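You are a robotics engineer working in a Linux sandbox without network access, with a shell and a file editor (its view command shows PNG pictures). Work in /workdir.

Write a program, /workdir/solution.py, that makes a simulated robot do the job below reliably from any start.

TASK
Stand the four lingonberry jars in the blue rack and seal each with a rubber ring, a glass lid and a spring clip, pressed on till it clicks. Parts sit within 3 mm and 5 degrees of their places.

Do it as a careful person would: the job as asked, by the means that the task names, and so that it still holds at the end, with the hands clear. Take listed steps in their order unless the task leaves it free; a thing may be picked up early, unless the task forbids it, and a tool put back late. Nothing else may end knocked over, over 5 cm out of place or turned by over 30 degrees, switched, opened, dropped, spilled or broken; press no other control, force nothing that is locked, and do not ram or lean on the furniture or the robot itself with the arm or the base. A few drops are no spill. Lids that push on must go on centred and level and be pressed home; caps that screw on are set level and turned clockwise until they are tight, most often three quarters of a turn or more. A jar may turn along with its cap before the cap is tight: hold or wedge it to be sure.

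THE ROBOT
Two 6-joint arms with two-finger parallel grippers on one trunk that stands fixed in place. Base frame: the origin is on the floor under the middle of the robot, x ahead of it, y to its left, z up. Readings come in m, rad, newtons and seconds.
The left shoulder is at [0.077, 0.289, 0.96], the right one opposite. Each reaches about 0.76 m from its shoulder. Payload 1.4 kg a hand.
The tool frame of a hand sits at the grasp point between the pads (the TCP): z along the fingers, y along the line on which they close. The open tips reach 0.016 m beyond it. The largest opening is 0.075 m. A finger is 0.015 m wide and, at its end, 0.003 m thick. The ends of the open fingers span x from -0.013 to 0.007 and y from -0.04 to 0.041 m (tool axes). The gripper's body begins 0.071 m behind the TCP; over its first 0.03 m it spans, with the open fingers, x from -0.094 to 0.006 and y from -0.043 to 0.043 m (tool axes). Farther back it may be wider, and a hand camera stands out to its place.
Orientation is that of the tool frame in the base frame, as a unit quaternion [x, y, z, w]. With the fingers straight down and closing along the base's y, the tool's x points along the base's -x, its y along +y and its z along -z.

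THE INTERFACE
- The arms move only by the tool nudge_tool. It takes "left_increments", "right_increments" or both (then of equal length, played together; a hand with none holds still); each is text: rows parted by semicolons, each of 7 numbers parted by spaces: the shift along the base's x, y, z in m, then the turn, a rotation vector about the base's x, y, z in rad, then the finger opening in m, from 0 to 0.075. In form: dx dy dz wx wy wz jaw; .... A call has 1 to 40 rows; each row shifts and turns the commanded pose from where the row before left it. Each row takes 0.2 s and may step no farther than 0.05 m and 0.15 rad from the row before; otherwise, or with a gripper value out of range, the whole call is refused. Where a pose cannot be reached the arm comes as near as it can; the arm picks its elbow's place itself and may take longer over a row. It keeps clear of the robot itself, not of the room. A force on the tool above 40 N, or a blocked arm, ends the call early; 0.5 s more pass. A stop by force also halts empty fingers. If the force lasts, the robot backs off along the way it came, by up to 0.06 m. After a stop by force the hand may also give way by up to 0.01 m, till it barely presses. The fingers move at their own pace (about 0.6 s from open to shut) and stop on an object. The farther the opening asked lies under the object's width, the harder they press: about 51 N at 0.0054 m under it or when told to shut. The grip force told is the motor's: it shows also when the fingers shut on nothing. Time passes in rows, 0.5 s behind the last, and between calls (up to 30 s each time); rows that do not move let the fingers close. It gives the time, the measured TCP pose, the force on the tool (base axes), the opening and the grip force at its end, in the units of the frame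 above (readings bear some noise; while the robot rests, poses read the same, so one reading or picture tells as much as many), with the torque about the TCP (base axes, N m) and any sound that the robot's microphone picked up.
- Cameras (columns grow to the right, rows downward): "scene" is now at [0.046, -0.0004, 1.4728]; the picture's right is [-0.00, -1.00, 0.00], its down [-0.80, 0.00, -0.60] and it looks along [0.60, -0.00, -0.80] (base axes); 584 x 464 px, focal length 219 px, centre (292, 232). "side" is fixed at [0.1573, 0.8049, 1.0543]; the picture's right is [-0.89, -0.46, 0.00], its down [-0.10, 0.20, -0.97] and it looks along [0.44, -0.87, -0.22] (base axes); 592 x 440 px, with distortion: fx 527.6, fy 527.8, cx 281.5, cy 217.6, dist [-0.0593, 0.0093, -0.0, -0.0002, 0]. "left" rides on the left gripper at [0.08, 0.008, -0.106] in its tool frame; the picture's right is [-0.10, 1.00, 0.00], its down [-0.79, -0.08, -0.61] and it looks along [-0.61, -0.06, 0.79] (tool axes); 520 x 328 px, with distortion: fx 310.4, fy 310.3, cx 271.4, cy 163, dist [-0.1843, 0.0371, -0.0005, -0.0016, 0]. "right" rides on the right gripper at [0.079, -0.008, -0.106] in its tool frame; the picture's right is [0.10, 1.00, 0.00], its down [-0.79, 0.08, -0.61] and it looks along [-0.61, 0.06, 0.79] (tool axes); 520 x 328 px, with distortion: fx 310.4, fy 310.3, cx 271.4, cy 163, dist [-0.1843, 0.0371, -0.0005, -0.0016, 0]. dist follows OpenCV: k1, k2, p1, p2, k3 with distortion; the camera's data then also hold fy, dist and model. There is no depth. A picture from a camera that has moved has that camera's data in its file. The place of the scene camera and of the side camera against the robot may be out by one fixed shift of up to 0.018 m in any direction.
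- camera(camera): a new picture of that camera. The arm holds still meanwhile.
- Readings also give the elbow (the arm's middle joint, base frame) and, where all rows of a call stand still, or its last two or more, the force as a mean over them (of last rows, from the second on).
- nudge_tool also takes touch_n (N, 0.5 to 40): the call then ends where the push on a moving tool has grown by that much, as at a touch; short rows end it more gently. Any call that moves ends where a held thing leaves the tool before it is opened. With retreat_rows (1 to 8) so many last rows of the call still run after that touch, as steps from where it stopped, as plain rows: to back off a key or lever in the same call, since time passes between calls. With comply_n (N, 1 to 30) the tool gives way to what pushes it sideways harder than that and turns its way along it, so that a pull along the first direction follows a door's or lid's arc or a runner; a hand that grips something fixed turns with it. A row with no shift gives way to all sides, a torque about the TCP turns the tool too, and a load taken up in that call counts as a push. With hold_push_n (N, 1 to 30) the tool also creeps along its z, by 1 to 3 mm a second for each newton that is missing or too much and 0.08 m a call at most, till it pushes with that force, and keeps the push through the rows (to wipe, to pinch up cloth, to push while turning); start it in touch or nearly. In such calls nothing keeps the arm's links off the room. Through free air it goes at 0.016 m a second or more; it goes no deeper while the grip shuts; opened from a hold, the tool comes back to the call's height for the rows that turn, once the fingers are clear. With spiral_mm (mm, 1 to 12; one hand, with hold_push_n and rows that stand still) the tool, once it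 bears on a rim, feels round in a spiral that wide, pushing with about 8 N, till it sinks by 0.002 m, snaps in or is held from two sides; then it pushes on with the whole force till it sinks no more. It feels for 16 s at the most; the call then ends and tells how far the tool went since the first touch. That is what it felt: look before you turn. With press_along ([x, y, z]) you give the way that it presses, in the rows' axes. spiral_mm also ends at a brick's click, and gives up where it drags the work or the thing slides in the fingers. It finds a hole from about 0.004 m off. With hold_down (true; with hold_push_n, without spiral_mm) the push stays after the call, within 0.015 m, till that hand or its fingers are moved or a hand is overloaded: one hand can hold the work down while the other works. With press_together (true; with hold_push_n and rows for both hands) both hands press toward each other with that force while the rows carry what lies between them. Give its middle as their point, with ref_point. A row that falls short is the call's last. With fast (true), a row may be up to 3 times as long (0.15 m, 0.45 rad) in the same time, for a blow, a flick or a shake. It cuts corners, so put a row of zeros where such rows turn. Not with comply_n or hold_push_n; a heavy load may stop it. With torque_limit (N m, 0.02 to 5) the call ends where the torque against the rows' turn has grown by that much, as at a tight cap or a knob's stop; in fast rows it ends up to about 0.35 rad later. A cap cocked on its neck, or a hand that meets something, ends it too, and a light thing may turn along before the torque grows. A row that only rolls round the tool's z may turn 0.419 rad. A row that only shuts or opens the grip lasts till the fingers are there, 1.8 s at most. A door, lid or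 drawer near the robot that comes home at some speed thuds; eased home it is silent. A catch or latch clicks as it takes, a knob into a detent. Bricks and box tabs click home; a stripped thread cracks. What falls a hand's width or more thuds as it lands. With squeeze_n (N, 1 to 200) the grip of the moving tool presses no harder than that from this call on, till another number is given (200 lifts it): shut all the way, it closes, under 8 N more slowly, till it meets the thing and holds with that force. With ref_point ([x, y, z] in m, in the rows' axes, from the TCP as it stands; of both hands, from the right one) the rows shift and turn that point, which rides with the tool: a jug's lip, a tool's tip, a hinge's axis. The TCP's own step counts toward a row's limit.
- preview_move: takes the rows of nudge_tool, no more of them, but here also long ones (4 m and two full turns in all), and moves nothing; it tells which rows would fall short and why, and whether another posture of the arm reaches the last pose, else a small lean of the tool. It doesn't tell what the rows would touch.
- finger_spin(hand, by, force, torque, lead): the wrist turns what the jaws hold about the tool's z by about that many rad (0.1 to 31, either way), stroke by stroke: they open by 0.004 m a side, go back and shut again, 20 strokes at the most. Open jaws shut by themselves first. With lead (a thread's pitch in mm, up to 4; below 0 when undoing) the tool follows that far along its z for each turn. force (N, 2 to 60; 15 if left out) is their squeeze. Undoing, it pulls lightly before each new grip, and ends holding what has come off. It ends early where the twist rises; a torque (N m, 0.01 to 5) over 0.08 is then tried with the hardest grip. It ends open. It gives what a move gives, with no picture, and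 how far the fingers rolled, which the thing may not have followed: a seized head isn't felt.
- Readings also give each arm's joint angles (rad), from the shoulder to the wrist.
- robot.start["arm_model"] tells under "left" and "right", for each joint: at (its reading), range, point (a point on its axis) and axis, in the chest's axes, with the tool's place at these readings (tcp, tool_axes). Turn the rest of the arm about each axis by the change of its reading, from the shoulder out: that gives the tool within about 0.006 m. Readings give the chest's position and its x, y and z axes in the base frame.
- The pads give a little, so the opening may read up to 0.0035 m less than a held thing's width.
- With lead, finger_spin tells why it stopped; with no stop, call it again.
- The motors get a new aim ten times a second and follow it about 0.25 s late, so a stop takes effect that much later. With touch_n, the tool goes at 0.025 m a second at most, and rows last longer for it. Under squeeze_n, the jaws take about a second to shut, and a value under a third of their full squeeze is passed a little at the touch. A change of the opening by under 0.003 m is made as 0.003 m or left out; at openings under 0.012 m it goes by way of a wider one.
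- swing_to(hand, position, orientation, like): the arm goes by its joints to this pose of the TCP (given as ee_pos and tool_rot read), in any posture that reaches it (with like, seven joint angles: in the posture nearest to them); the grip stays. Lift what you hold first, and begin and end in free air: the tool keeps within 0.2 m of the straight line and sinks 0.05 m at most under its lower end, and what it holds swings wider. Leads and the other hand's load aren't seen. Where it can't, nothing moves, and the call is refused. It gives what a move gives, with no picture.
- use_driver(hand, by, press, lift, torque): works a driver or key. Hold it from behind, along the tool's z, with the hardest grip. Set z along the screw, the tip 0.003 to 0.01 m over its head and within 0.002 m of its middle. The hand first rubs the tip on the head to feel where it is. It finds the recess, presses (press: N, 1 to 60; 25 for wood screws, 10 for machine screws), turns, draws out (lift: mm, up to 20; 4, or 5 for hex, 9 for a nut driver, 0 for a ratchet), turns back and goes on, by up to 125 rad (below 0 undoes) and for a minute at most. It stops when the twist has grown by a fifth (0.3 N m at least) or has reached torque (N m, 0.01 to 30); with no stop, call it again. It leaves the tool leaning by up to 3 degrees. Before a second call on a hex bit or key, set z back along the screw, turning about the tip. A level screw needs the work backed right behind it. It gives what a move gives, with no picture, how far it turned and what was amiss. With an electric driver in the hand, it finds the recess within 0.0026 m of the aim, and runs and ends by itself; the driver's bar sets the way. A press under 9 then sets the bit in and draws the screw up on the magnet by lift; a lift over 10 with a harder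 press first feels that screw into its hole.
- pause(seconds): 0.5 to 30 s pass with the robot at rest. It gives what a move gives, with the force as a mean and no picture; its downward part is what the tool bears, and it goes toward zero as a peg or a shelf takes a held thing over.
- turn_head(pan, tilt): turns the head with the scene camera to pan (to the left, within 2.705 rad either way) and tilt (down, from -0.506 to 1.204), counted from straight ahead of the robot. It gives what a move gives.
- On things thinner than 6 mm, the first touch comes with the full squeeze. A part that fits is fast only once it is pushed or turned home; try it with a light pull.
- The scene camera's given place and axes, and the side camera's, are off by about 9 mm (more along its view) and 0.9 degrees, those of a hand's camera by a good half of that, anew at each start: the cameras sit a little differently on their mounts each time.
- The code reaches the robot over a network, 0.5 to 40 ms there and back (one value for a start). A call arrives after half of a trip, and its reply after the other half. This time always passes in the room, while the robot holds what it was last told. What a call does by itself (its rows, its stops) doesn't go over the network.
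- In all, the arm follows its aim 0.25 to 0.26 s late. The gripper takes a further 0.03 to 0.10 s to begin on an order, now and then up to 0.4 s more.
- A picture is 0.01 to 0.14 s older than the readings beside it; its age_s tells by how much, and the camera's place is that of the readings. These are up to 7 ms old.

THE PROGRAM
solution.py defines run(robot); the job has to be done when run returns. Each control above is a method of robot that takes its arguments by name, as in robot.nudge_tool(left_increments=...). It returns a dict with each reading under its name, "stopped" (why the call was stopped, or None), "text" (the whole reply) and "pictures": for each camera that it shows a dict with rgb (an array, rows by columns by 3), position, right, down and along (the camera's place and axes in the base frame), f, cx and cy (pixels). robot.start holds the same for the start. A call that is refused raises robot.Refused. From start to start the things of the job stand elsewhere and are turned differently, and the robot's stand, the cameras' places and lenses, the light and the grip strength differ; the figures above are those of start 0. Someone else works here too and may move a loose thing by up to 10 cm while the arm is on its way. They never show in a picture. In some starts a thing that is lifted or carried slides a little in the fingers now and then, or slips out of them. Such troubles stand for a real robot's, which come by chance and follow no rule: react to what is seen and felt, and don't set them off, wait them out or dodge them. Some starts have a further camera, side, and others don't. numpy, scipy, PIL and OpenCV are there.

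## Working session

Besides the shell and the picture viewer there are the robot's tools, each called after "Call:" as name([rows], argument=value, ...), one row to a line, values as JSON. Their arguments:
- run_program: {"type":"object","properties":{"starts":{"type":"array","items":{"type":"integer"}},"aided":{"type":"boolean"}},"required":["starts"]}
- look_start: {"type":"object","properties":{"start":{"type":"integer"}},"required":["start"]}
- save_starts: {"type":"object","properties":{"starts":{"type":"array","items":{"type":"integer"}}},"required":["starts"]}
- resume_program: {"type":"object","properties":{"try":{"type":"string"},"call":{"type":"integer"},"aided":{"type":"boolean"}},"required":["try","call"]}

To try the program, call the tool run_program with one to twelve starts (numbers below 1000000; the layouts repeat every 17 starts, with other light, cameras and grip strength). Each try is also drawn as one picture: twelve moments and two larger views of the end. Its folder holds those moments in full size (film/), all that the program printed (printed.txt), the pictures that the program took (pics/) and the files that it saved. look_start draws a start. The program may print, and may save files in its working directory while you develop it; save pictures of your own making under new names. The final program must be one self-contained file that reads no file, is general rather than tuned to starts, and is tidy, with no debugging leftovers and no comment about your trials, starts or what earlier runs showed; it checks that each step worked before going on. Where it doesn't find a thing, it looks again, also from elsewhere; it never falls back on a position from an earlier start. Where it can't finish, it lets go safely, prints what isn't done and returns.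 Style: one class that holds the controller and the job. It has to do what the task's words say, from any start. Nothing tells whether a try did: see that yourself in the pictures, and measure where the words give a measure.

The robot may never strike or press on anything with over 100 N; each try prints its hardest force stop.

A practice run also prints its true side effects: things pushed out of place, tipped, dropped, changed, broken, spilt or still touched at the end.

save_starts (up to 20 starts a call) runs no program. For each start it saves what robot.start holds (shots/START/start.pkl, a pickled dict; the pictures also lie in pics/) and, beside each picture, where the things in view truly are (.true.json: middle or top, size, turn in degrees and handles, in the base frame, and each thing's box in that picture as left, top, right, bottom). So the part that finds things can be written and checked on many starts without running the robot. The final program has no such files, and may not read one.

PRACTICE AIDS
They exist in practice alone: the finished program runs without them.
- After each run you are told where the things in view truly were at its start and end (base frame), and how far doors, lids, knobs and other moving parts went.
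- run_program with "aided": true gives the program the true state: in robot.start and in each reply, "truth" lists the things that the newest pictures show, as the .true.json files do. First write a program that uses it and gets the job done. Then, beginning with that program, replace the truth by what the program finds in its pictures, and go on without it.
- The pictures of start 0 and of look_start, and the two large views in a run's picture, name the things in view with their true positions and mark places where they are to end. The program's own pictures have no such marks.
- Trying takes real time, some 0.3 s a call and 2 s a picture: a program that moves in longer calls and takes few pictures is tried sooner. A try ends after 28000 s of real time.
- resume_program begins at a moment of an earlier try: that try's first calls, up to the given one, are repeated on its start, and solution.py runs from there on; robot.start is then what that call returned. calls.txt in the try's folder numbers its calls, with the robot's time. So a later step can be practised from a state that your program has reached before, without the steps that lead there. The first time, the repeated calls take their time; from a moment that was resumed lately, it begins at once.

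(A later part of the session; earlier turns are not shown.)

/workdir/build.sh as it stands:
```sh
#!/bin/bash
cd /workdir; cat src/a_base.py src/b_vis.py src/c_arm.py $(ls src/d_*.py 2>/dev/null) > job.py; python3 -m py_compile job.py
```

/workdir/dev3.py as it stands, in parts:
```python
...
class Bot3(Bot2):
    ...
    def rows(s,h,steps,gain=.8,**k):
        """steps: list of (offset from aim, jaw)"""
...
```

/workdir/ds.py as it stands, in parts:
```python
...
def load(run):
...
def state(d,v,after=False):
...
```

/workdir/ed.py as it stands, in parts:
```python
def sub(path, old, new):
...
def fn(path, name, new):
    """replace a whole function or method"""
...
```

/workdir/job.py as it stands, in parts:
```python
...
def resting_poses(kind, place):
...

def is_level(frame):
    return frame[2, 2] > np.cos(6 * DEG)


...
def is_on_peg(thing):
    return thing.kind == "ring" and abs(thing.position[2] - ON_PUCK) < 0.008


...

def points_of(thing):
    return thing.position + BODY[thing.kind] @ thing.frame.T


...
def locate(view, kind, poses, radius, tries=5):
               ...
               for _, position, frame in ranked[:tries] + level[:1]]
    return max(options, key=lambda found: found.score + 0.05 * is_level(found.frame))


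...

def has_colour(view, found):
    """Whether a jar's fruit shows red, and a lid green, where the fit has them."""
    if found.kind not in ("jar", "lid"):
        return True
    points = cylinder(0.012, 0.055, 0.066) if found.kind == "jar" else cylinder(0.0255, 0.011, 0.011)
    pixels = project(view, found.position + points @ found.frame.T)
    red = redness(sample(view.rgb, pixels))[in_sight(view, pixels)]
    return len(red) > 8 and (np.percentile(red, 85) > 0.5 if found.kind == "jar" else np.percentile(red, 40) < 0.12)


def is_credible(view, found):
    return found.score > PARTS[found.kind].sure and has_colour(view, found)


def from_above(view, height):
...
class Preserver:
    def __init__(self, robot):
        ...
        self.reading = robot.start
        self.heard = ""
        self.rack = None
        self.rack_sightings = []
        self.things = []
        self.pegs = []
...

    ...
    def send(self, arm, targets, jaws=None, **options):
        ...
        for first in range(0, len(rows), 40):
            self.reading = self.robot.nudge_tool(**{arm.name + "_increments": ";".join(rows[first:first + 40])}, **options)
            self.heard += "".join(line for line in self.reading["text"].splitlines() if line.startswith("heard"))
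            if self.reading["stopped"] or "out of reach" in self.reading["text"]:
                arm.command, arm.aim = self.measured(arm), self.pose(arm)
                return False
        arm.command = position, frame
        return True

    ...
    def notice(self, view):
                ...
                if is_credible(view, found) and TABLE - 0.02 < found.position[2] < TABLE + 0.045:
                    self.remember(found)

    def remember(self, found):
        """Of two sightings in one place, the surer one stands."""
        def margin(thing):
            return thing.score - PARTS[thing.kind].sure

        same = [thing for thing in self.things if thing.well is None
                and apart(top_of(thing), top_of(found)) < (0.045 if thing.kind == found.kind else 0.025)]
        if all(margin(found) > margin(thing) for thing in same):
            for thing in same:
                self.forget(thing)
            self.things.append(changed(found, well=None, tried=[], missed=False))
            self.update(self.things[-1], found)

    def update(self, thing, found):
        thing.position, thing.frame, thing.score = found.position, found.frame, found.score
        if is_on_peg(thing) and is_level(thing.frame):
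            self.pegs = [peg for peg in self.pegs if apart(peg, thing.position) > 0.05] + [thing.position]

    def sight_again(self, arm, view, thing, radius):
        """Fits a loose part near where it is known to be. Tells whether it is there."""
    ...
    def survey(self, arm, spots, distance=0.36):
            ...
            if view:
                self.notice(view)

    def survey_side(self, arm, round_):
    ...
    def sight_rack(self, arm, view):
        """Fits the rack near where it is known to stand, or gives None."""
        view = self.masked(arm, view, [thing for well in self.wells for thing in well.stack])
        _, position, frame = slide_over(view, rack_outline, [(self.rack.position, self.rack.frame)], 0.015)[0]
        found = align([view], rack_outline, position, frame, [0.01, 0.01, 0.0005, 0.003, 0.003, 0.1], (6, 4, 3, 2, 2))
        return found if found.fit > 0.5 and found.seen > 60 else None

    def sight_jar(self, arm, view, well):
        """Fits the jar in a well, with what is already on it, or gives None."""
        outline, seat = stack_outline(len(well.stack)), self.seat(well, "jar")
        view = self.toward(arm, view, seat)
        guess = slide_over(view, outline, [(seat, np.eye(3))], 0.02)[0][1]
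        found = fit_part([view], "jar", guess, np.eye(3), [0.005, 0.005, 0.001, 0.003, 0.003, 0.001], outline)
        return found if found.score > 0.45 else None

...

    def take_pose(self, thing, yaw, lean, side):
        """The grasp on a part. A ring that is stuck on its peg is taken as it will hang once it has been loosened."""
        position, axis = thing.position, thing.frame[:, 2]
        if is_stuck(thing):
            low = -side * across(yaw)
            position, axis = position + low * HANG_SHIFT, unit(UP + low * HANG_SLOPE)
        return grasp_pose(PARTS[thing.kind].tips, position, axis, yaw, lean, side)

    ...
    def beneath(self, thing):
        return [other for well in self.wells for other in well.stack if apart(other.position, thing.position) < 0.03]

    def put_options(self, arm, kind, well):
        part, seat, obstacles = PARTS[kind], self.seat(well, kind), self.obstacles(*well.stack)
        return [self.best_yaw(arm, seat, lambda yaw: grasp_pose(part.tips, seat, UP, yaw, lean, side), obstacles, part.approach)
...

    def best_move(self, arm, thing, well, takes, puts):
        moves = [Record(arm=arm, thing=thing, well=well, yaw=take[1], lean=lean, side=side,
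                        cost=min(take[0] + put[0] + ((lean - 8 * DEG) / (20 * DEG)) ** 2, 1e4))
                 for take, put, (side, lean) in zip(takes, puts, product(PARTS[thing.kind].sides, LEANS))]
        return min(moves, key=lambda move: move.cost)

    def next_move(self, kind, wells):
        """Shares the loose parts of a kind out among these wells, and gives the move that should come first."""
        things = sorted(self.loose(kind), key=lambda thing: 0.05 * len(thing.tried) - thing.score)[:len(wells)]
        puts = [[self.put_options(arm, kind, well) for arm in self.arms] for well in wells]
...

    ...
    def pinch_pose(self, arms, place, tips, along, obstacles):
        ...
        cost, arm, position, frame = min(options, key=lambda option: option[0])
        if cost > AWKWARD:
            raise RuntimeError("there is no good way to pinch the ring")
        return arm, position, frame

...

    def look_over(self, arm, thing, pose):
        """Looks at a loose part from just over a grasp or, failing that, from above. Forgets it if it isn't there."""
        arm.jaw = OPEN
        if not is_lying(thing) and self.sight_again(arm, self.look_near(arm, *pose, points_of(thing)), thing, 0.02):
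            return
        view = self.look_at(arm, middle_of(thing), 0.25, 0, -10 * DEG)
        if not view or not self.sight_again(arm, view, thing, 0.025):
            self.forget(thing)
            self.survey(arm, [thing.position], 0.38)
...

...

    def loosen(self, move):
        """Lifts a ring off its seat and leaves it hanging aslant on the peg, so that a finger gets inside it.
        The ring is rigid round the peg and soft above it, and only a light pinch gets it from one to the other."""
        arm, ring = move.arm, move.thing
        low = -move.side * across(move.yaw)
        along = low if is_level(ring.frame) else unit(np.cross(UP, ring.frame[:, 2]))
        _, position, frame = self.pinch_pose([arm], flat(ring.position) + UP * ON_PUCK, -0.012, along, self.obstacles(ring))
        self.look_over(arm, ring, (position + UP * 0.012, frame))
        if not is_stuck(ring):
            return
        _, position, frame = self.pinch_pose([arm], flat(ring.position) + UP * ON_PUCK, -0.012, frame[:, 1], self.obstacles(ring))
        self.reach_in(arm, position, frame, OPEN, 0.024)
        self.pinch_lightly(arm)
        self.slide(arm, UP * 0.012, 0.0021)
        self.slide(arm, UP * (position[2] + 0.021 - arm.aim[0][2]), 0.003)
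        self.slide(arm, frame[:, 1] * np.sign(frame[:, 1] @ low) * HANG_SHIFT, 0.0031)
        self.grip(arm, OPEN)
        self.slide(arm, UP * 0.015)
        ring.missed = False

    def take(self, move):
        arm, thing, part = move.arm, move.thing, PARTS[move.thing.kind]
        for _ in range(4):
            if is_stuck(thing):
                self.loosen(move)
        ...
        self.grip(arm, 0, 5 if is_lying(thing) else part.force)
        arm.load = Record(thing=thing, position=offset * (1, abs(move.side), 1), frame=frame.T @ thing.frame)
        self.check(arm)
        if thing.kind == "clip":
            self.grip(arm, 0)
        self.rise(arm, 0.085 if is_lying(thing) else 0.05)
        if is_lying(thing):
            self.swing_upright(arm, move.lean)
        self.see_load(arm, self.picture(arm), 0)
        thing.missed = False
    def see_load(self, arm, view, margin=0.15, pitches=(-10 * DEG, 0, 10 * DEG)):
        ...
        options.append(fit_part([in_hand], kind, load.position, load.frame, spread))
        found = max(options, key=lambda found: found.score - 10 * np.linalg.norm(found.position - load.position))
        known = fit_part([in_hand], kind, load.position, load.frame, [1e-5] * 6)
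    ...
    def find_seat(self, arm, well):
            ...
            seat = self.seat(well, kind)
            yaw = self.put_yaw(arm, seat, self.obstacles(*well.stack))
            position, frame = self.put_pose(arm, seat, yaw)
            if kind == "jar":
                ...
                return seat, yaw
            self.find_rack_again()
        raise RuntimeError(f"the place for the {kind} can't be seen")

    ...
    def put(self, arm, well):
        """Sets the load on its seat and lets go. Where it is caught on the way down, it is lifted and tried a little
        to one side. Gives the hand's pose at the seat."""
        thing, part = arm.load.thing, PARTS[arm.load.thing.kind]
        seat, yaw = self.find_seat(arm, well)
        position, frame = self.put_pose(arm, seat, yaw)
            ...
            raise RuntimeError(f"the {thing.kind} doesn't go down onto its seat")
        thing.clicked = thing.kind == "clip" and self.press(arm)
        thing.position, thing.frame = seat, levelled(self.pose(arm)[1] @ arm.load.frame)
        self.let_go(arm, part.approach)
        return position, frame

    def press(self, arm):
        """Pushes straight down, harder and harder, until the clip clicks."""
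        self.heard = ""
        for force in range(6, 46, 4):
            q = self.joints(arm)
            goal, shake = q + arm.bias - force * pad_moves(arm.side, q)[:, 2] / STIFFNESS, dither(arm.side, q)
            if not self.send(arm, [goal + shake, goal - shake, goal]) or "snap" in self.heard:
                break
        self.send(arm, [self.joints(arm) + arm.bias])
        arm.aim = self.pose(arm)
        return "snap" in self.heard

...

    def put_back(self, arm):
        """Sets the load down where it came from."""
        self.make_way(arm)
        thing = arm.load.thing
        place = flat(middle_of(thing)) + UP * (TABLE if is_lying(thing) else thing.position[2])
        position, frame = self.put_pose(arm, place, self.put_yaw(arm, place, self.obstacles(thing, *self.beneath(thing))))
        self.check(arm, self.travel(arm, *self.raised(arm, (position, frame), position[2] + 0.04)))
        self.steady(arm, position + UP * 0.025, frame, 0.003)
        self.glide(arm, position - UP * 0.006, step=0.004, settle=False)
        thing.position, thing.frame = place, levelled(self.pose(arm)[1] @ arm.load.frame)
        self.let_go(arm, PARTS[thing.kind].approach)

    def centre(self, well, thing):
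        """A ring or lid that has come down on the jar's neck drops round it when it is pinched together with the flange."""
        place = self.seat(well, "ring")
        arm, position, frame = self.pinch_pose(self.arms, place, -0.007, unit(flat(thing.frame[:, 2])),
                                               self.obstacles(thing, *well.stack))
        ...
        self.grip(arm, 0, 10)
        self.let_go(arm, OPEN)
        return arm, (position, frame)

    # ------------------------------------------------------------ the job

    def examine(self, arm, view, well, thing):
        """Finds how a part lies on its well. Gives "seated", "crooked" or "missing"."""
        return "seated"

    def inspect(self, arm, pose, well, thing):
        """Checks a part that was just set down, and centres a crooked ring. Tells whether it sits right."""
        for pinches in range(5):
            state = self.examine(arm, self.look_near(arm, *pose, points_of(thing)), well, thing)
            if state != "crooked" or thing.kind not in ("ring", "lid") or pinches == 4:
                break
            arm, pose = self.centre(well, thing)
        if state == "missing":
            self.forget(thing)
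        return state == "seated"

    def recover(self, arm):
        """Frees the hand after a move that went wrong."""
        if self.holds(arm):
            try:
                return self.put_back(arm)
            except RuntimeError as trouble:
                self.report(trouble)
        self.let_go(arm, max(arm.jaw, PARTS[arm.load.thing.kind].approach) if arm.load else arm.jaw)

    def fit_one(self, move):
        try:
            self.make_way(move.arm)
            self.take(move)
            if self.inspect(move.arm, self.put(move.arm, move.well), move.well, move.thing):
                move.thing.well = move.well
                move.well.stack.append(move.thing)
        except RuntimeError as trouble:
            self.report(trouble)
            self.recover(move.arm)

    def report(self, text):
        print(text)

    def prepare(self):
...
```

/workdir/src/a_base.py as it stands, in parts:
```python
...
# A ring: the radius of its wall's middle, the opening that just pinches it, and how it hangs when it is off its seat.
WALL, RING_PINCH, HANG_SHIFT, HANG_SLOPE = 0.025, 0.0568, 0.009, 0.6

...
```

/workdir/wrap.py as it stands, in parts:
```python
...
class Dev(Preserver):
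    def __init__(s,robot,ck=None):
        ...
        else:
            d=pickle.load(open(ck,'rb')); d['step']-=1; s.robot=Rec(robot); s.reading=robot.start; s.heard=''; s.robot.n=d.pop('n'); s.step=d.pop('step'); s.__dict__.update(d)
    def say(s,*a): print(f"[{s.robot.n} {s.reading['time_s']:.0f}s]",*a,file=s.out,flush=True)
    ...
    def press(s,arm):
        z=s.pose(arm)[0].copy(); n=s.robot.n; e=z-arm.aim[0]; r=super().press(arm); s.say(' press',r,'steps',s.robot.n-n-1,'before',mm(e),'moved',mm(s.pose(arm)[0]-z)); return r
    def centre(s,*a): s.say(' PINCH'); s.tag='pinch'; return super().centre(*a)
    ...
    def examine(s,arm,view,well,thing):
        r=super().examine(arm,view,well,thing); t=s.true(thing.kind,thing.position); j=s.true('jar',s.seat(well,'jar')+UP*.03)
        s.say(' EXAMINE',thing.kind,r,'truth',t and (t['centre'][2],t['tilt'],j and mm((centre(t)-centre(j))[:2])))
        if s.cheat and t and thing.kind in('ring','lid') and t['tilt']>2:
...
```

```bash
cd /workdir && cat > t23.py <<'EOF'
from ds import *
def mk(tone,least): return lambda eye:[(p,t,tone,least) for p,t,_,_ in ring_outline(eye)]
for r in sys.argv[1:]:
    d=load(r); seen=set()
    for v in d['views']:
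        if v.tag not in('put','inspect','pinch'): continue
        b,arm,well=state(d,v); n=len(well.stack)
        if n==0 and v.tag=='put' or n>3: continue
        kind=list(PARTS)[n]; seat=b.seat(well,kind); w=b.toward(arm,v,seat)
        if r=='042_start2' and v.call>340: break
        s=f'{r} {v.call} {v.tag:8s}{kind:5s}'
        if kind=='jar':
            o=stack_outline(1); g=slide_over(w,o,[(seat,np.eye(3))],.02)[0][1]; f=fit_part([w],'jar',g,np.eye(3),[.005,.005,.0003,.003,.003,.001],o)
            s+=f'{mm(f.position-seat)} s{f.score:.2f} col {has_colour(w,f)}'
        elif kind=='ring':
            poses=[(seat,np.eye(3))]+[(seat+UP*.005,turn(a*12*DEG)) for a in circle(6)]
            for o in (ring_outline,mk(None,.08)):
                f=max([fit_part([w],'ring',p,fr,[.005]*3+[.1]*3,o) for _,p,fr in slide_over(w,o,poses,.014)[:4]],key=lambda f:f.score)
                px=project(w,f.position+circle(24,WALL,.0026)@f.frame.T); c=sample(w.rgb,px)[in_sight(w,px)]
                s+=f' | {mm(f.position-seat)} t{tl(f.frame)} s{f.score:.2f} red{np.percentile(redness(c),25):.2f} blue{np.percentile(blueness(c),75):.2f}'
        else:
            poses=[(seat,turn(UP*y*DEG)) for y in (range(0,120,10) if kind=='clip' else [0])]
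            o=OUTLINE[kind]
            f=max([fit_part([w],kind,p,fr,[.005,.005,.002,.05,.05,.1],o) for _,p,fr in slide_over(w,o,poses,.014)[:3]],key=lambda f:f.score)
            s+=f' | {mm(f.position-seat)} t{tl(f.frame)} s{f.score:.2f}'
            if kind=='lid':
                js=b.seat(well,'jar')
                for c in (2,3):
                    o=stack_outline(c); g=slide_over(w,o,[(js,np.eye(3))],.02)[0][1]; j=fit_part([w],'jar',g,np.eye(3),[.005,.005,.0003,.003,.003,.001],o); s+=f' | stack{c} {mm(j.position-js)} {j.score:.2f}'
        print(s)
EOF
python3 t23.py 042_start2 043_start2 043_start7
```

```text
042_start2 71 inspect jar  (0.6 1.2 0.3) s0.65 col True
042_start2 82 inspect jar  (-1.3 4.9 -0.0) s0.37 col False
042_start2 85 inspect jar  (1.8 10.9 0.1) s0.33 col False
042_start2 88 inspect jar  (76.5 -105.9 0.0) s0.00 col False
042_start2 91 inspect jar  (-7.6 -34.8 0.0) s0.00 col False
042_start2 94 inspect jar  (-18.5 -27.2 0.0) s0.00 col False
042_start2 98 inspect jar  (-4.3 -5.2 0.2) s0.34 col False
042_start2 101 inspect jar  (-3.4 5.4 0.0) s0.40 col False
042_start2 104 inspect jar  (9.6 16.4 0.0) s0.00 col False
042_start2 107 inspect jar  (6.1 34.4 0.0) s0.00 col False
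042_start2 110 inspect jar  (-12.2 216.0 0.0) s0.00 col False
042_start2 132 inspect jar  (-4.8 6.5 -0.2) s0.35 col True
042_start2 162 inspect jar  (3.2 1.8 0.0) s0.24 col False
042_start2 290 put     ring  | (3.1 2.3 -8.8) t9.3 s0.42 red0.24 blue-0.41 | (-1.3 9.2 -2.5) t7.9 s0.61 red0.15 blue0.05
042_start2 294 put     ring  | (4.5 0.4 -6.9) t8.9 s0.40 red0.23 blue-0.48 | (2.6 4.9 -1.0) t1.8 s0.63 red0.23 blue-0.46
042_start2 302 inspect ring  | (3.9 -1.4 5.3) t12.7 s0.86 red0.76 blue-1.15 | (4.0 -1.5 5.2) t12.7 s0.87 red0.76 blue-1.14
042_start2 305 pinch   ring  | (4.6 -4.2 7.3) t12.3 s0.85 red0.73 blue-1.03 | (4.7 -4.3 7.3) t12.9 s0.94 red0.72 blue-1.02
042_start2 313 inspect ring  | (2.7 0.3 2.9) t1.1 s0.90 red0.68 blue-0.96 | (2.8 0.3 3.0) t0.7 s0.96 red0.68 blue-0.97
042_start2 337 put     ring  | (-22.9 -2.3 0.4) t9.1 s0.39 red0.49 blue-0.51 | (-20.3 -4.3 -2.5) t2.2 s0.46 red0.19 blue-0.19
043_start2 71 inspect jar  (0.9 0.0 0.5) s0.66 col True
043_start2 136 inspect jar  (1.5 -0.9 0.4) s0.65 col True
043_start2 164 inspect jar  (0.4 -1.7 0.1) s0.52 col True
043_start2 186 inspect jar  (0.9 -1.6 -0.2) s0.69 col True
043_start2 217 put     ring  | (-4.6 -10.4 6.0) t14.0 s0.38 red0.25 blue-0.44 | (2.0 -4.7 -0.1) t1.4 s0.61 red0.20 blue-0.38
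043_start2 228 inspect ring  | (1.2 -2.0 1.3) t1.0 s0.89 red0.71 blue-0.96 | (1.0 -1.9 1.9) t1.4 s0.92 red0.70 blue-0.96
043_start2 256 put     ring  | (3.9 -4.7 -14.1) t9.7 s0.55 red0.18 blue-0.15 | (-0.3 1.4 -0.1) t4.6 s0.73 red0.16 blue-0.14
043_start2 268 inspect ring  | (2.2 0.2 3.6) t9.2 s0.95 red0.70 blue-0.94 | (2.3 0.2 3.9) t9.9 s0.94 red0.69 blue-0.93
043_start2 271 pinch   ring  | (2.3 -5.8 5.8) t9.2 s0.88 red0.72 blue-1.01 | (2.6 -5.7 5.7) t9.8 s0.97 red0.72 blue-1.01
043_start2 280 inspect ring  | (1.7 -5.7 1.8) t1.9 s0.90 red0.75 blue-1.09 | (1.8 -5.6 1.6) t1.7 s0.96 red0.75 blue-1.09
043_start2 305 put     ring  | (0.8 -2.3 -8.1) t5.7 s0.35 red0.23 blue-0.30 | (1.7 -4.9 -3.6) t1.1 s0.60 red0.15 blue-0.23
043_start2 316 inspect ring  | (-0.8 -3.3 0.7) t0.6 s0.90 red0.70 blue-0.96 | (-0.5 -3.3 1.0) t1.0 s0.95 red0.69 blue-0.94
043_start2 386 put     lid   | (-4.9 -6.0 0.3) t3.4 s0.37 | stack2 (0.6 -2.2 0.2) 0.76 | stack3 (0.5 -2.6 0.1) 0.50
043_start2 400 inspect lid   | (1.0 -1.7 0.6) t0.7 s0.79 | stack2 (9.5 5.6 0.9) 0.49 | stack3 (2.3 -1.0 -0.6) 0.77
043_start2 413 put     lid   | (-6.6 9.0 -4.2) t2.9 s0.38 | stack2 (1.1 -0.0 -0.4) 0.85 | stack3 (1.1 0.1 0.1) 0.58
043_start2 423 inspect lid   | (2.4 -1.1 0.1) t4.5 s0.85 | stack2 (9.9 -4.4 1.1) 0.58 | stack3 (2.2 -0.2 0.8) 0.77
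043_start2 435 put     lid   | (-9.9 10.9 -1.3) t3.2 s0.29 | stack2 (-0.6 0.1 -0.7) 0.85 | stack3 (-0.6 0.2 -0.1) 0.62
043_start2 447 inspect lid   | (0.8 -2.5 -0.3) t3.2 s0.74 | stack2 (9.0 -7.1 0.7) 0.51 | stack3 (0.1 -2.2 0.2) 0.72
043_start7 102 inspect jar  (-0.1 -0.0 0.3) s0.64 col True
043_start7 144 inspect jar  (-0.0 0.1 0.2) s0.67 col True
043_start7 271 inspect jar  (-0.0 0.6 0.2) s0.65 col True
043_start7 387 put     ring  | (5.1 10.7 -24.7) t2.8 s0.52 red0.47 blue-0.46 | (-1.7 1.2 -2.5) t2.0 s0.63 red0.04 blue0.08
043_start7 398 inspect ring  | (-0.3 -0.3 0.6) t0.6 s0.89 red0.78 blue-1.14 | (-0.1 -0.1 0.7) t0.7 s0.89 red0.77 blue-1.15
043_start7 412 put     lid   | (-1.3 11.2 -0.8) t7.6 s0.32 | stack2 (0.3 1.3 0.2) 0.77 | stack3 (0.3 1.3 -0.0) 0.54
043_start7 424 inspect lid   | (3.9 -0.1 -0.5) t2.3 s0.84 | stack2 (9.4 -6.8 1.1) 0.56 | stack3 (2.0 1.2 1.2) 0.73
043_start7 437 put     clip  | (19.5 -0.6 5.5) t5.0 s0.29
043_start7 454 inspect clip  | (0.0 3.6 0.2) t0.9 s0.67
```

```bash
cd /workdir && python3 - <<'EOF'
from ed import *
# ---- vision
fn('b_vis.py','is_level','''
def seated_poses(kind, seat):
    """The ways in which a part may lie on a jar."""
    if kind == "clip":
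        return [(seat + UP * rise, turn(UP * yaw)) for rise in (0, 0.008) for yaw in np.arange(0, 120, 10) * DEG]
    return [(seat, np.eye(3))] + [(seat + UP * 0.005, turn(axis * tilt * DEG)) for tilt in (12, 26) for axis in circle(tilt // 2)]


def is_level(frame):
    return frame[2, 2] > np.cos(6 * DEG)
''')
fn('b_vis.py','points_of','''
def peg_of(ring):
    return flat(ring.position) - flat(ring.frame[:, 2]) * HANG_SHIFT / np.sin(HANG) + UP * ON_PUCK


def hanging(peg, low):
    """The pose of a ring that hangs aslant on this peg, with its low side in this direction."""
    return peg + low * HANG_SHIFT, turn(np.cross(UP, low) * HANG)


def points_of(thing):
    return thing.position + BODY[thing.kind] @ thing.frame.T
''')
sub('a_base.py','WALL, RING_PINCH, HANG_SHIFT, HANG_SLOPE = 0.025, 0.0568, 0.009, 0.6','WALL, RING_PINCH, HANG_SHIFT, HANG = 0.025, 0.0568, 0.009, 31 * DEG')
sub('b_vis.py','''    return max(options, key=lambda found: found.score + 0.05 * is_level(found.frame))''',
'''    return max(options, key=lambda found: found.score + 0.05 * is_level(found.frame)
               - 0.15 * (kind == "ring" and found.frame[2, 2] < np.cos(HANG + 5 * DEG)))''')
fn('b_vis.py','has_colour','''
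def has_colour(view, found):
    """Whether a jar's fruit and a ring's wall show red, and a lid green, where the fit has them."""
    def red(points, percentile):
        pixels = project(view, found.position + points @ found.frame.T)
        values = redness(sample(view.rgb, pixels))[in_sight(view, pixels)]
        return np.percentile(values, percentile) if len(values) > 8 else np.nan

    if found.kind == "jar":
        return red(cylinder(0.012, 0.055, 0.066), 85) > 0.5
    if found.kind == "ring":
        return red(circle(24, WALL, RING[2]), 30) > max(red(circle(24, 0.012, RING[2]), 50) + 0.25, 0.45)
    return found.kind == "clip" or red(circle(24, 0.0255, LID[2]), 40) < 0.12
''')
# ---- arm
sub('c_arm.py','''        self.heard = ""
        self.rack = None
''','''        self.heard = ""
        self.stage = None
        self.rack = None
''')
sub('c_arm.py','''            self.reading = self.robot.nudge_tool(**{arm.name + "_increments": ";".join(rows[first:first + 40])}, **options)
            self.heard += "".join(line for line in self.reading["text"].splitlines() if line.startswith("heard"))
            if self.reading["stopped"] or "out of reach" in self.reading["text"]:
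                arm.command, arm.aim = self.measured(arm), self.pose(arm)
                return False
''','''            self.reading = self.robot.nudge_tool(**{arm.name + "_increments": ";".join(rows[first:first + 40])}, **options)
            self.heard += "".join(line for line in self.reading["text"].splitlines() if line.startswith("heard"))
            if self.reading["stopped"] or "out of reach" in self.reading["text"]:
                arm.command, arm.aim = self.measured(arm), self.pose(arm)
                return False
''')
# ---- finding
fn('d_find.py','notice','''
    def fitted(self):
        return [thing for well in self.wells for thing in well.stack]

    def on_rack(self, place):
        return apart(place, self.rack.position) < PLATE_RADIUS + 0.01

    def notice(self, arm, view):
        """Adds the loose parts that a picture shows to those already known. On the rack, where much looks like a part,
        only the kind that is being fitted is looked for."""
        view = self.masked(arm, view, self.fitted())
        for kind in ("ring", "lid", "jar", "clip"):
            if sum(thing.kind == kind for thing in self.fitted()) == len(self.wells):
                continue
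            for place in suspects(view, kind)[:8]:
                pixel = project(view, place)
                rivals = [thing for thing in self.things if thing.kind != kind and thing.score > PARTS[thing.kind].sure + 0.1]
                if (self.on_rack(place) and kind != self.stage) or any(
                        apart(on_level(view, pixel, top_of(thing)[2]), top_of(thing)) < 0.03 for thing in rivals):
                    continue
                found = locate(view, kind, resting_poses(kind, place), 0.03 if kind == "jar" else 0.012, 4)
                if is_credible(view, found) and TABLE - 0.02 < found.position[2] < TABLE + 0.045:
                    if kind == "ring" and not self.on_rack(place):
                        found.position = on_level(view, project(view, found.position), ON_PUCK)
                    self.remember(found)
''')
fn('d_find.py','remember','''
    def remember(self, found):
        """Of two sightings in one place, the surer one stands."""
        def margin(thing):
            return thing.score - PARTS[thing.kind].sure

        same = [thing for thing in self.things
                if apart(top_of(thing), top_of(found)) < (0.045 if thing.kind == found.kind else 0.025)]
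        if all(thing.well is None and margin(found) > margin(thing) for thing in same):
            for thing in same:
                self.forget(thing)
            self.things.append(changed(found, well=None, tried=[], missed=False, clicked=False))
            self.update(self.things[-1], found)
''')
fn('d_find.py','update','''
    def update(self, thing, found):
        thing.position, thing.frame, thing.score = found.position, found.frame, found.score
        if thing.kind == "ring":
            self.pegs = [peg for peg in self.pegs if apart(peg, thing.position) > 0.04] + [peg_of(thing)] * is_on_peg(thing)
''')
sub('b_vis.py','return thing.kind == "ring" and abs(thing.position[2] - ON_PUCK) < 0.008','return thing.kind == "ring" and bool(abs(thing.position[2] - ON_PUCK) < 0.008)')
sub('d_find.py','                self.notice(view)\n','''                self.notice(arm, view)

    def look_for(self, arm, thing):
        """Looks at a loose part from above, and tells whether it is there. If not, the table round its place is searched."""
        view = self.look_at(arm, middle_of(thing), 0.25, 0, -10 * DEG)
        if view and self.sight_again(arm, view, thing, 0.025):
            return True
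        self.forget(thing)
        self.survey(arm, [thing.position], 0.38)
        return False
''')
sub('d_find.py','view = self.masked(arm, view, [thing for well in self.wells for thing in well.stack])','view = self.masked(arm, view, self.fitted())')
sub('d_find.py','found.fit > 0.5 and found.seen > 60','found.fit > 0.5 and found.seen > 35')
sub('d_find.py','outline, seat = stack_outline(len(well.stack)), self.seat(well, "jar")','outline, seat = stack_outline(max(len(well.stack), 1)), self.seat(well, "jar")')
sub('d_find.py','[0.005, 0.005, 0.001, 0.003, 0.003, 0.001], outline)\n        return found if found.score > 0.45','[0.005, 0.005, 0.0003, 0.003, 0.003, 0.001], outline)\n        return found if found.score > 0.46')
# ---- planning
fn('d_plan.py','take_pose','''
    def take_pose(self, thing, yaw, lean, side):
        """The grasp on a part. A ring that is stuck on its peg is taken as it will hang once it has been loosened."""
        position, frame = hanging(peg_of(thing), -side * across(yaw)) if is_stuck(thing) else (thing.position, thing.frame)
        return grasp_pose(PARTS[thing.kind].tips, position, frame[:, 2], yaw, lean, side)
''')
sub('d_plan.py','''        return [other for well in self.wells for other in well.stack if apart(other.position, thing.position) < 0.03]
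''','''        return [other for other in self.fitted() if apart(other.position, thing.position) < 0.03]

    def in_the_way(self, kind, well):
        return [thing for thing in self.loose(kind) if apart(middle_of(thing), self.seat(well, kind)) < 0.06]
''')
sub('d_plan.py','part, seat, obstacles = PARTS[kind], self.seat(well, kind), self.obstacles(*well.stack)','part, seat = PARTS[kind], self.seat(well, kind)\n        obstacles = self.obstacles(*well.stack, *self.in_the_way(kind, well))')
fn('d_plan.py','best_move','''
    def best_move(self, arm, thing, well, takes, puts):
        blocked = any(other is not thing for other in self.in_the_way(thing.kind, well))
        moves = [Record(arm=arm, thing=thing, well=well, yaw=take[1], lean=lean, side=side,
                        cost=min(take[0] + put[0] + ((lean - 8 * DEG) / (20 * DEG)) ** 2 + 1e4 * blocked, 1e4))
                 for take, put, (side, lean) in zip(takes, puts, product(PARTS[thing.kind].sides, LEANS))]
        return min(moves, key=lambda move: move.cost)
''')
sub('d_plan.py','''key=lambda thing: 0.05 * len(thing.tried) - thing.score)[:len(wells)]''','''key=lambda thing: 0.05 * len(thing.tried) - thing.score - self.on_rack(thing.position))
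        things = things[:len(wells)]''')
fn('d_plan.py','put_yaw','''
    def put_cost(self, arm, seat, obstacles):
        """The least cost of holding the load level on this seat, and the yaw for it."""
        return self.best_yaw(arm, seat, lambda yaw: self.put_pose(arm, seat, yaw), obstacles, PARTS[arm.load.thing.kind].approach)
''')
# ---- taking
sub('d_take.py','''        if cost > AWKWARD:
            raise RuntimeError(f"there is no good way to take the {thing.kind}")
''','''        if cost > AWKWARD and is_on_peg(thing) and not is_stuck(thing):
            thing.missed = True
            return self.plan_again(move)
        if cost > AWKWARD:
            raise RuntimeError(f"there is no good way to take the {thing.kind}")
''')
fn('d_take.py','look_over','''
    def look_over(self, arm, thing, pose):
        """Looks at a loose part from just over a grasp or, failing that, from above."""
        arm.jaw = OPEN
        if is_lying(thing) or not self.sight_again(arm, self.look_near(arm, *pose, points_of(thing)), thing, 0.02):
            if not self.look_for(arm, thing):
                raise RuntimeError(f"the {thing.kind} is not where it was")
''')
fn('d_take.py','loosen','''
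    def loosen(self, move):
        """Lifts a ring off its seat and leaves it hanging aslant on the peg, so that a finger gets inside it.
        The ring is rigid round the peg and soft above it, and only a light pinch gets it from one to the other."""
        def pinch():
            along = low if is_level(ring.frame) else unit(flat(ring.frame[:, 2]))
            return self.pinch_pose([arm], peg_of(ring), -0.012, along, self.obstacles(ring))[1:]

        arm, ring, low = move.arm, move.thing, -move.side * across(move.yaw)
        position, frame = pinch()
        self.look_over(arm, ring, (position + UP * 0.012, frame))
        if not is_stuck(ring):
            return
        position, frame = pinch()
        low = frame[:, 1] * np.sign(frame[:, 1] @ (low - 4 * flat(ring.frame[:, 2])))
        self.reach_in(arm, position, frame, OPEN, 0.024)
        self.pinch_lightly(arm)
        self.slide(arm, UP * 0.012, 0.0021)
        self.slide(arm, UP * (position[2] + 0.021 - arm.aim[0][2]), 0.003)
        self.slide(arm, low * HANG_SHIFT, 0.0031)
        self.grip(arm, OPEN)
        self.slide(arm, UP * 0.015)
        (ring.position, ring.frame), ring.missed = hanging(peg_of(ring), low), False
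''')
sub('d_take.py','''        arm, thing, part = move.arm, move.thing, PARTS[move.thing.kind]
        for _ in range(4):''','''        arm, thing, part = move.arm, move.thing, PARTS[move.thing.kind]
        self.make_way(arm)
        for _ in range(4):''')
sub('d_take.py','frame=frame.T @ thing.frame)\n','frame=frame.T @ thing.frame,\n                          grasp=(position, frame))\n')
sub('d_take.py','self.swing_upright(arm, move.lean)','self.swing_upright(move)')
sub('d_take.py','found.score - 10 * np.linalg.norm(found.position - load.position))','found.score - min(10 * np.linalg.norm(found.position - load.position), 0.1))')
fn('d_take.py','swing_upright','''
    def swing_upright(self, move):
        """A jar that is held lightly by its flange swings until friction stops it, some way off upright. Turning the
        hand on beyond that sets how it hangs in the hand; then a firm grip keeps it so."""
        arm, seat = move.arm, self.seat(move.well, "jar")
        for _ in range(3):
            self.see_load(arm, self.picture(arm), 0, np.arange(-112, 113, 7) * DEG)
            held_at = np.arctan2(-arm.load.frame[0, 2], -arm.load.frame[2, 2])
            if -8 * DEG < held_at < 35 * DEG and self.put_cost(arm, seat, self.obstacles())[0] < 3:
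                break
            position, frame = self.pose(arm)
            lag = abs(np.arcsin(frame @ arm.load.frame[:, 2] @ unit(np.cross(frame[:, 1], UP))))
            wound = np.clip(move.lean - lag * np.sign(held_at - move.lean), -35 * DEG, 50 * DEG)
            position = flat(shoulder(arm.side)) + 0.4 * unit(flat(position - shoulder(arm.side))) + UP * 0.91
            poses = [(position, hand_frame(bearing(arm.side, position), lean)) for lean in np.linspace(wound, 15 * DEG, 10)]
            self.check(arm, self.travel(arm, *max(poses, key=lambda pose: min(self.slack(arm, *pose), 0))))
        self.grip(arm, 0, PARTS["jar"].force)
        self.see_load(arm, self.picture(arm), 0, np.arange(-42, 43, 7) * DEG)
''')
# ---- putting
sub('d_zput.py','''            yaw = self.put_yaw(arm, seat, self.obstacles(*well.stack))
''','''            cost, yaw = self.put_cost(arm, seat, self.obstacles(*well.stack))
            if cost > AWKWARD:
                raise RuntimeError(f"the {kind} can't be brought to its place as it lies in the hand")
''')
sub('d_zput.py','''            self.find_rack_again()
        raise RuntimeError(f"the place for the {kind} can't be seen")''','''            self.find_rack_again()
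        raise RuntimeError(f"the place for the {kind} can't be seen")''')
sub('d_zput.py','''        to one side. Gives the hand's pose at the seat."""
        thing, part = arm.load.thing, PARTS[arm.load.thing.kind]
''','''        to one side."""
        thing, part = arm.load.thing, PARTS[arm.load.thing.kind]
        self.heard = ""
''')
sub('d_zput.py','''        thing.clicked = thing.kind == "clip" and self.press(arm)
        thing.position, thing.frame = seat, levelled(self.pose(arm)[1] @ arm.load.frame)
        self.let_go(arm, part.approach)
        return position, frame
''','''        if thing.kind == "clip":
            self.press(arm)
        thing.position, thing.frame = seat, levelled(self.pose(arm)[1] @ arm.load.frame)
        self.let_go(arm, part.approach)
        thing.clicked = "snap" in self.heard
''')
fn('d_zput.py','press','''
    def press(self, arm):
        """Pushes straight down, harder and harder, until the clip clicks."""
        for force in range(6, 46, 4):
            q = self.joints(arm)
            goal, shake = q + arm.bias - force * pad_moves(arm.side, q)[:, 2] / STIFFNESS, dither(arm.side, q)
            if "snap" in self.heard or not self.send(arm, [goal + shake, goal - shake, goal]):
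                break
        self.send(arm, [self.joints(arm) + arm.bias])
        arm.aim = self.pose(arm)
''')
fn('d_zput.py','put_back','''
    def put_back(self, arm):
        """Sets the load down where it came from: level if the arm can do that, or else as the hand stood when it took it."""
        self.make_way(arm)
        thing = arm.load.thing
        place = flat(middle_of(thing)) + UP * (TABLE if is_lying(thing) else thing.position[2])
        cost, yaw = self.put_cost(arm, place, self.obstacles(thing, *self.beneath(thing)))
        position, frame = self.put_pose(arm, place, yaw) if cost < AWKWARD else arm.load.grasp
        lowest = ((arm.load.position + BODY[thing.kind] @ arm.load.frame.T) @ frame[2]).min()
        position = flat(position) + UP * (place[2] - lowest)
        self.check(arm, self.travel(arm, *self.raised(arm, (position, frame), position[2] + 0.04)))
        self.steady(arm, position + UP * 0.025, frame, 0.003)
        self.glide(arm, position - UP * 0.006, step=0.004, settle=False)
        thing.position, thing.frame = position + frame @ arm.load.position, frame @ arm.load.frame
        self.let_go(arm, PARTS[thing.kind].approach)
''')
sub('d_zput.py','''        self.let_go(arm, OPEN)
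        return arm, (position, frame)''','''        self.let_go(arm, OPEN)
        return arm''')
open('src/d_zzjob.py','w').write('''
    # ------------------------------------------------------------ the job

    def examine(self, arm, view, well, thing):
        """Finds how a part lies on its well, and gives "seated", "crooked" or "missing"."""
        kind, seat = thing.kind, self.seat(well, thing.kind)
        if kind == "jar":
            jar = self.sight_jar(arm, view, well)
            return "seated" if jar and has_colour(view, jar) else "missing"
        view = self.toward(arm, view, seat)
        found = locate(view, kind, seated_poses(kind, seat), 0.02)
        if found.score < PARTS[kind].sure - 0.08 * (kind != "ring"):
            return "missing"
        self.update(thing, found)
        tilt = angle_between(UP, found.frame[:, 2])
        if kind == "lid":
            lid = at_rest([view], changed(found, frame=np.eye(3)), [seat[2]])
            jar = self.sight_jar(arm, self.masked(arm, view, [lid]), well)
            off = flat(lid.position - jar.position) if jar else np.zeros(3)
            thing.frame = found.frame if tilt > 9 * DEG else tilt_to(unit(UP + off))
            return "seated" if tilt < 9 * DEG and np.linalg.norm(off) < 0.0035 else "crooked"
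        return "seated" if (thing.clicked if kind == "clip" else tilt < 5 * DEG) else "crooked"

    def inspect(self, arm, well, thing):
        """Checks a part that has come down on a well, and centres a crooked ring or lid. If it then sits right, it counts
        as fitted."""
        for pinches in range(5):
            view = self.look_near(arm, arm.aim[0] + 0.03 * arm.aim[1][:, 2], arm.aim[1], points_of(thing))
            state = self.examine(arm, view, well, thing)
            if state == "missing":
                self.find_rack_again()
                view = self.look_at(arm, self.seat(well, "ring"), 0.23, 0, -10 * DEG, 0.9)
                state = self.examine(arm, view, well, thing) if view else state
            if state != "crooked" or thing.kind == "clip" or pinches == 4:
                break
            arm = self.centre(well, thing)
        if state == "seated":
            thing.well, thing.position = well, self.seat(well, thing.kind)
            well.stack.append(thing)
        if state == "missing":
            self.forget(thing)
            self.survey(arm, [self.rack.position, self.seat(well, thing.kind)])

    def recover(self, arm):
        """Frees the hand after a move that went wrong. A part that has slipped out is looked for under the hand."""
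        if self.holds(arm) and self.attempt(self.put_back, arm):
            return
        load, place = arm.load, flat(self.pose(arm)[0])
        self.let_go(arm, PARTS[load.thing.kind].approach if load else arm.jaw)
        if load and apart(place, load.grasp[0]) > 0.04:
            load.thing.position, load.thing.frame = place + UP * BOARD, np.eye(3)
            if not self.on_rack(place):
                self.look_for(arm, load.thing)

    def attempt(self, step, *arguments):
        """Runs a step, and tells whether it went through."""
        try:
            step(*arguments)
            return True
        except RuntimeError as trouble:
            self.report(trouble)
            return False

    def fit_one(self, move):
        arm, thing, well = move.arm, move.thing, move.well
        taken = self.attempt(self.take, move)
        if not (taken and self.attempt(self.put, arm, well)):
            self.attempt(self.recover, arm)
        if taken and self.on_rack(thing.position):
            self.attempt(self.inspect, arm, well, thing)

    def report(self, text):
        print(text)

    def prepare(self):
        for arm in self.arms:
            self.park(arm)
        if not self.spot_rack():
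            return False
        for arm in self.arms:
            self.learn_arm(arm)
            self.survey_side(arm, 0)
        return True

    def fit_all(self, level, kind):
        """Gives each well that is ready for it a part of this kind."""
        self.stage, searches = kind, [(1,), (0, 1, 2), (2, 1, 0)]
        for _ in range(16):
            wells = [well for well in self.wells if len(well.stack) == level]
            if not wells:
                return
            if len(searches) == 3 and len(self.loose(kind)) < len(wells):
                self.search(kind, len(wells), searches.pop(0))
            move = self.next_move(kind, wells)
            if move:
                self.fit_one(move)
            elif searches:
                for thing in self.loose(kind):
                    thing.missed = True
                    self.look_for(min(self.arms, key=lambda arm: apart(thing.position, shoulder(arm.side))), thing)
                self.search(kind, len(wells), searches.pop(0))
            else:
                return

    def work(self):
        for level, kind in enumerate(PARTS):
            self.fit_all(level, kind)
        for arm in self.arms:
            self.park(arm)
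''')
sub('wrap.py',"r=super().press(arm); s.say(' press',r,","super().press(arm); s.say(' press',s.heard,")
sub('wrap.py',"mm(s.pose(arm)[0]-z)); return r","mm(s.pose(arm)[0]-z))")
sub('wrap.py',"s.say(' EXAMINE',thing.kind,r,'truth'","s.say(' EXAMINE',thing.kind,r,'tilt',tl(thing.frame),f'{thing.score:.2f}',mm(thing.position-s.seat(well,thing.kind)),'truth'")
sub('wrap.py',"s.heard=''; s.robot.n","s.heard=''; s.stage=None; s.robot.n")
EOF
./build.sh; grep -n "put_yaw\|HANG_SLOPE" job.py; python3 -m pyflakes job.py 2>&1 | head; cat t5.py; cat solution.py
```

```text
python3.13: No module named pyflakes
from ds import *
from multiprocessing import Pool
cv2.setNumThreads(1)
def one(r):
    d=load(r); W=world(d); T={}; out=[r]
    for v in d['views']:
        for t in v.truth:
            if t['name'] in KIND and 'rack' not in t['name']: T[tuple(t['centre'])]=t
    b=Preserver.__new__(Preserver); b.things=[]; b.pegs=[]; b.rack=d['rack']; b.arms=d['arms']; b.wells=[Record(place=p,stack=[],n=0) for p in well_places()]
    for a in b.arms: a.parked=False
    t0=time.time()
    for v in d['views']:
        if v.tag=='survey': b.notice(v)
    out.append(f'{time.time()-t0:.0f}s')
    for k in PARTS:
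        L=[]
        for th in b.loose(k):
            m=th.position+th.frame[:,2]*HT[k]; e,t=min([(apart(W(c),m),t) for c,t in T.items() if KIND[t['name']]==k],key=lambda e:e[0])
            L.append(f"{th.score:.2f}/{e*1e3:.0f}mm/{angle_between(UP,th.frame[:,2])/DEG-t['tilt']:.0f}")
        t0=time.time(); m=b.next_move(k,b.wells)
        out.append(f"\n  {k} "+' '.join(L)+(f" | {m.arm.name} c{m.cost:.1f} lean{m.lean/DEG:.0f} {time.time()-t0:.1f}s" if m else ' none'))
    return ' '.join(out)
with Pool(2) as p: print('\n'.join(p.map(one,RUNS)))
import os; os.environ['OMP_NUM_THREADS']=os.environ['OPENBLAS_NUM_THREADS']='1'
import sys; sys.path.insert(0,'/workdir')
from wrap import *
def run(robot): develop(robot,limit=21,cheat=True)
```

```bash
cd /workdir && python3 - <<'EOF'
from ed import *
s=open('t5.py').read()
s=s.replace("for a in b.arms: a.parked=False","b.stage=None\n    for a in b.arms: a.parked=False; a.load=None").replace("b.notice(v)","b.notice(b.arms[0],v)")
open('t5.py','w').write(s)
EOF
time python3 t5.py
```

```text
031_start2 14s 
  jar 0.76/6mm/2 0.72/2mm/1 0.69/12mm/-0 0.73/6mm/1 | right c0.6 lean15 0.7s 
  ring 0.98/8mm/2 0.98/3mm/1 0.98/9mm/2 0.98/7mm/1 | left c0.0 lean10 0.8s 
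  lid 0.90/5mm/1 0.91/6mm/2 0.89/6mm/11 0.81/8mm/4 | right c0.6 lean10 0.4s 
  clip 0.69/10mm/-2 0.75/14mm/2 0.60/98mm/9 0.72/8mm/2 | left c0.4 lean20 0.4s
031_start5 12s 
  jar 0.79/9mm/1 0.53/12mm/-9 0.76/10mm/2 0.71/10mm/1 | left c0.8 lean20 0.8s 
  ring 0.92/10mm/4 0.94/13mm/5 0.91/10mm/3 0.97/10mm/4 | right c0.1 lean15 1.2s 
  lid 0.92/8mm/3 0.90/8mm/1 0.91/7mm/4 0.94/10mm/17 | left c0.5 lean15 0.6s 
  clip 0.69/4mm/3 0.72/14mm/2 0.68/14mm/1 | left c0.0 lean10 0.4s
033_start4 14s 
  jar 0.78/3mm/1 0.72/7mm/0 0.76/15mm/2 0.79/15mm/1 | left c1.2 lean10 0.7s 
  ring 0.98/8mm/2 0.96/9mm/2 0.95/14mm/4 0.98/17mm/2 | left c0.0 lean10 0.8s 
  lid 0.83/4mm/6 0.87/8mm/5 0.81/13mm/6 0.74/11mm/3 | right c1.8 lean30 0.5s 
  clip 0.71/15mm/1 0.78/11mm/3 0.70/185mm/1 0.68/11mm/1 | right c0.0 lean10 0.3s
033_start7 14s 
  jar 0.70/18mm/0 0.70/10mm/2 0.70/4mm/2 0.57/1mm/5 | right c0.3 lean10 0.8s 
  ring 0.97/13mm/2 0.98/16mm/2 0.96/4mm/3 0.97/3mm/2 | left c0.3 lean15 0.8s 
  lid 0.91/10mm/3 0.87/13mm/-2 0.83/4mm/3 0.84/2mm/3 | right c0.2 lean15 0.4s 
  clip 0.70/17mm/2 0.76/11mm/3 0.72/219mm/2 0.76/8mm/1 | left c0.1 lean15 0.4s
033_start9 13s 
  jar 0.74/9mm/2 0.73/8mm/4 0.78/4mm/2 | left c1.5 lean30 0.5s 
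  ring 0.94/7mm/2 0.95/9mm/2 0.94/6mm/4 0.94/2mm/1 | left c0.3 lean15 0.9s 
  lid 0.80/8mm/6 0.85/9mm/2 0.85/4mm/3 0.79/3mm/2 | left c0.4 lean15 0.5s 
  clip 0.75/11mm/2 0.75/5mm/1 0.71/155mm/1 0.70/7mm/5 | left c0.4 lean20 0.4s
033_start13 13s 
  jar 0.75/9mm/1 0.74/4mm/5 0.77/7mm/1 0.70/5mm/1 | left c0.4 lean15 0.5s 
  ring 0.95/11mm/2 0.99/14mm/1 0.94/7mm/3 0.99/7mm/2 | left c0.1 lean15 0.9s 
  lid 0.93/13mm/7 0.96/10mm/12 0.88/1mm/11 0.80/4mm/-13 | left c0.5 lean10 0.5s 
  clip 0.70/5mm/5 0.68/5mm/-2 0.65/142mm/2 0.69/12mm/2 | left c0.1 lean15 0.5s
033_start14 14s 
  jar 0.72/6mm/-2 0.72/3mm/4 0.75/11mm/1 0.73/7mm/2 | left c1.0 lean25 0.7s 
  ring 0.97/10mm/1 0.98/5mm/1 0.99/11mm/2 0.98/10mm/1 | right c0.6 lean20 0.9s 
  lid 0.89/6mm/4 0.85/8mm/2 0.87/7mm/3 0.87/10mm/5 | left c1.3 lean25 0.4s 
  clip 0.67/14mm/-2 0.68/13mm/2 0.75/15mm/2 0.71/255mm/10 | left c0.7 lean25 0.5s
033_start16 14s 
  jar 0.81/11mm/4 0.73/5mm/2 0.81/12mm/-1 0.81/10mm/3 | left c0.4 lean15 0.7s 
  ring 0.97/9mm/1 0.98/11mm/0 0.96/11mm/3 0.98/13mm/2 | right c0.1 lean15 0.8s 
  lid 0.90/8mm/5 0.85/5mm/4 0.80/15mm/2 0.88/15mm/9 | left c2.1 lean25 0.4s 
  clip 0.61/15mm/2 0.69/13mm/1 0.57/160mm/6 0.74/15mm/3 | left c0.1 lean15 0.4s
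real	1m4.281s
user	2m5.654s
sys	0m1.093s
```

```bash
cd /workdir && sed -i 's/limit=21,cheat=True/limit=26/' solution.py
```

```text
(no output)
```

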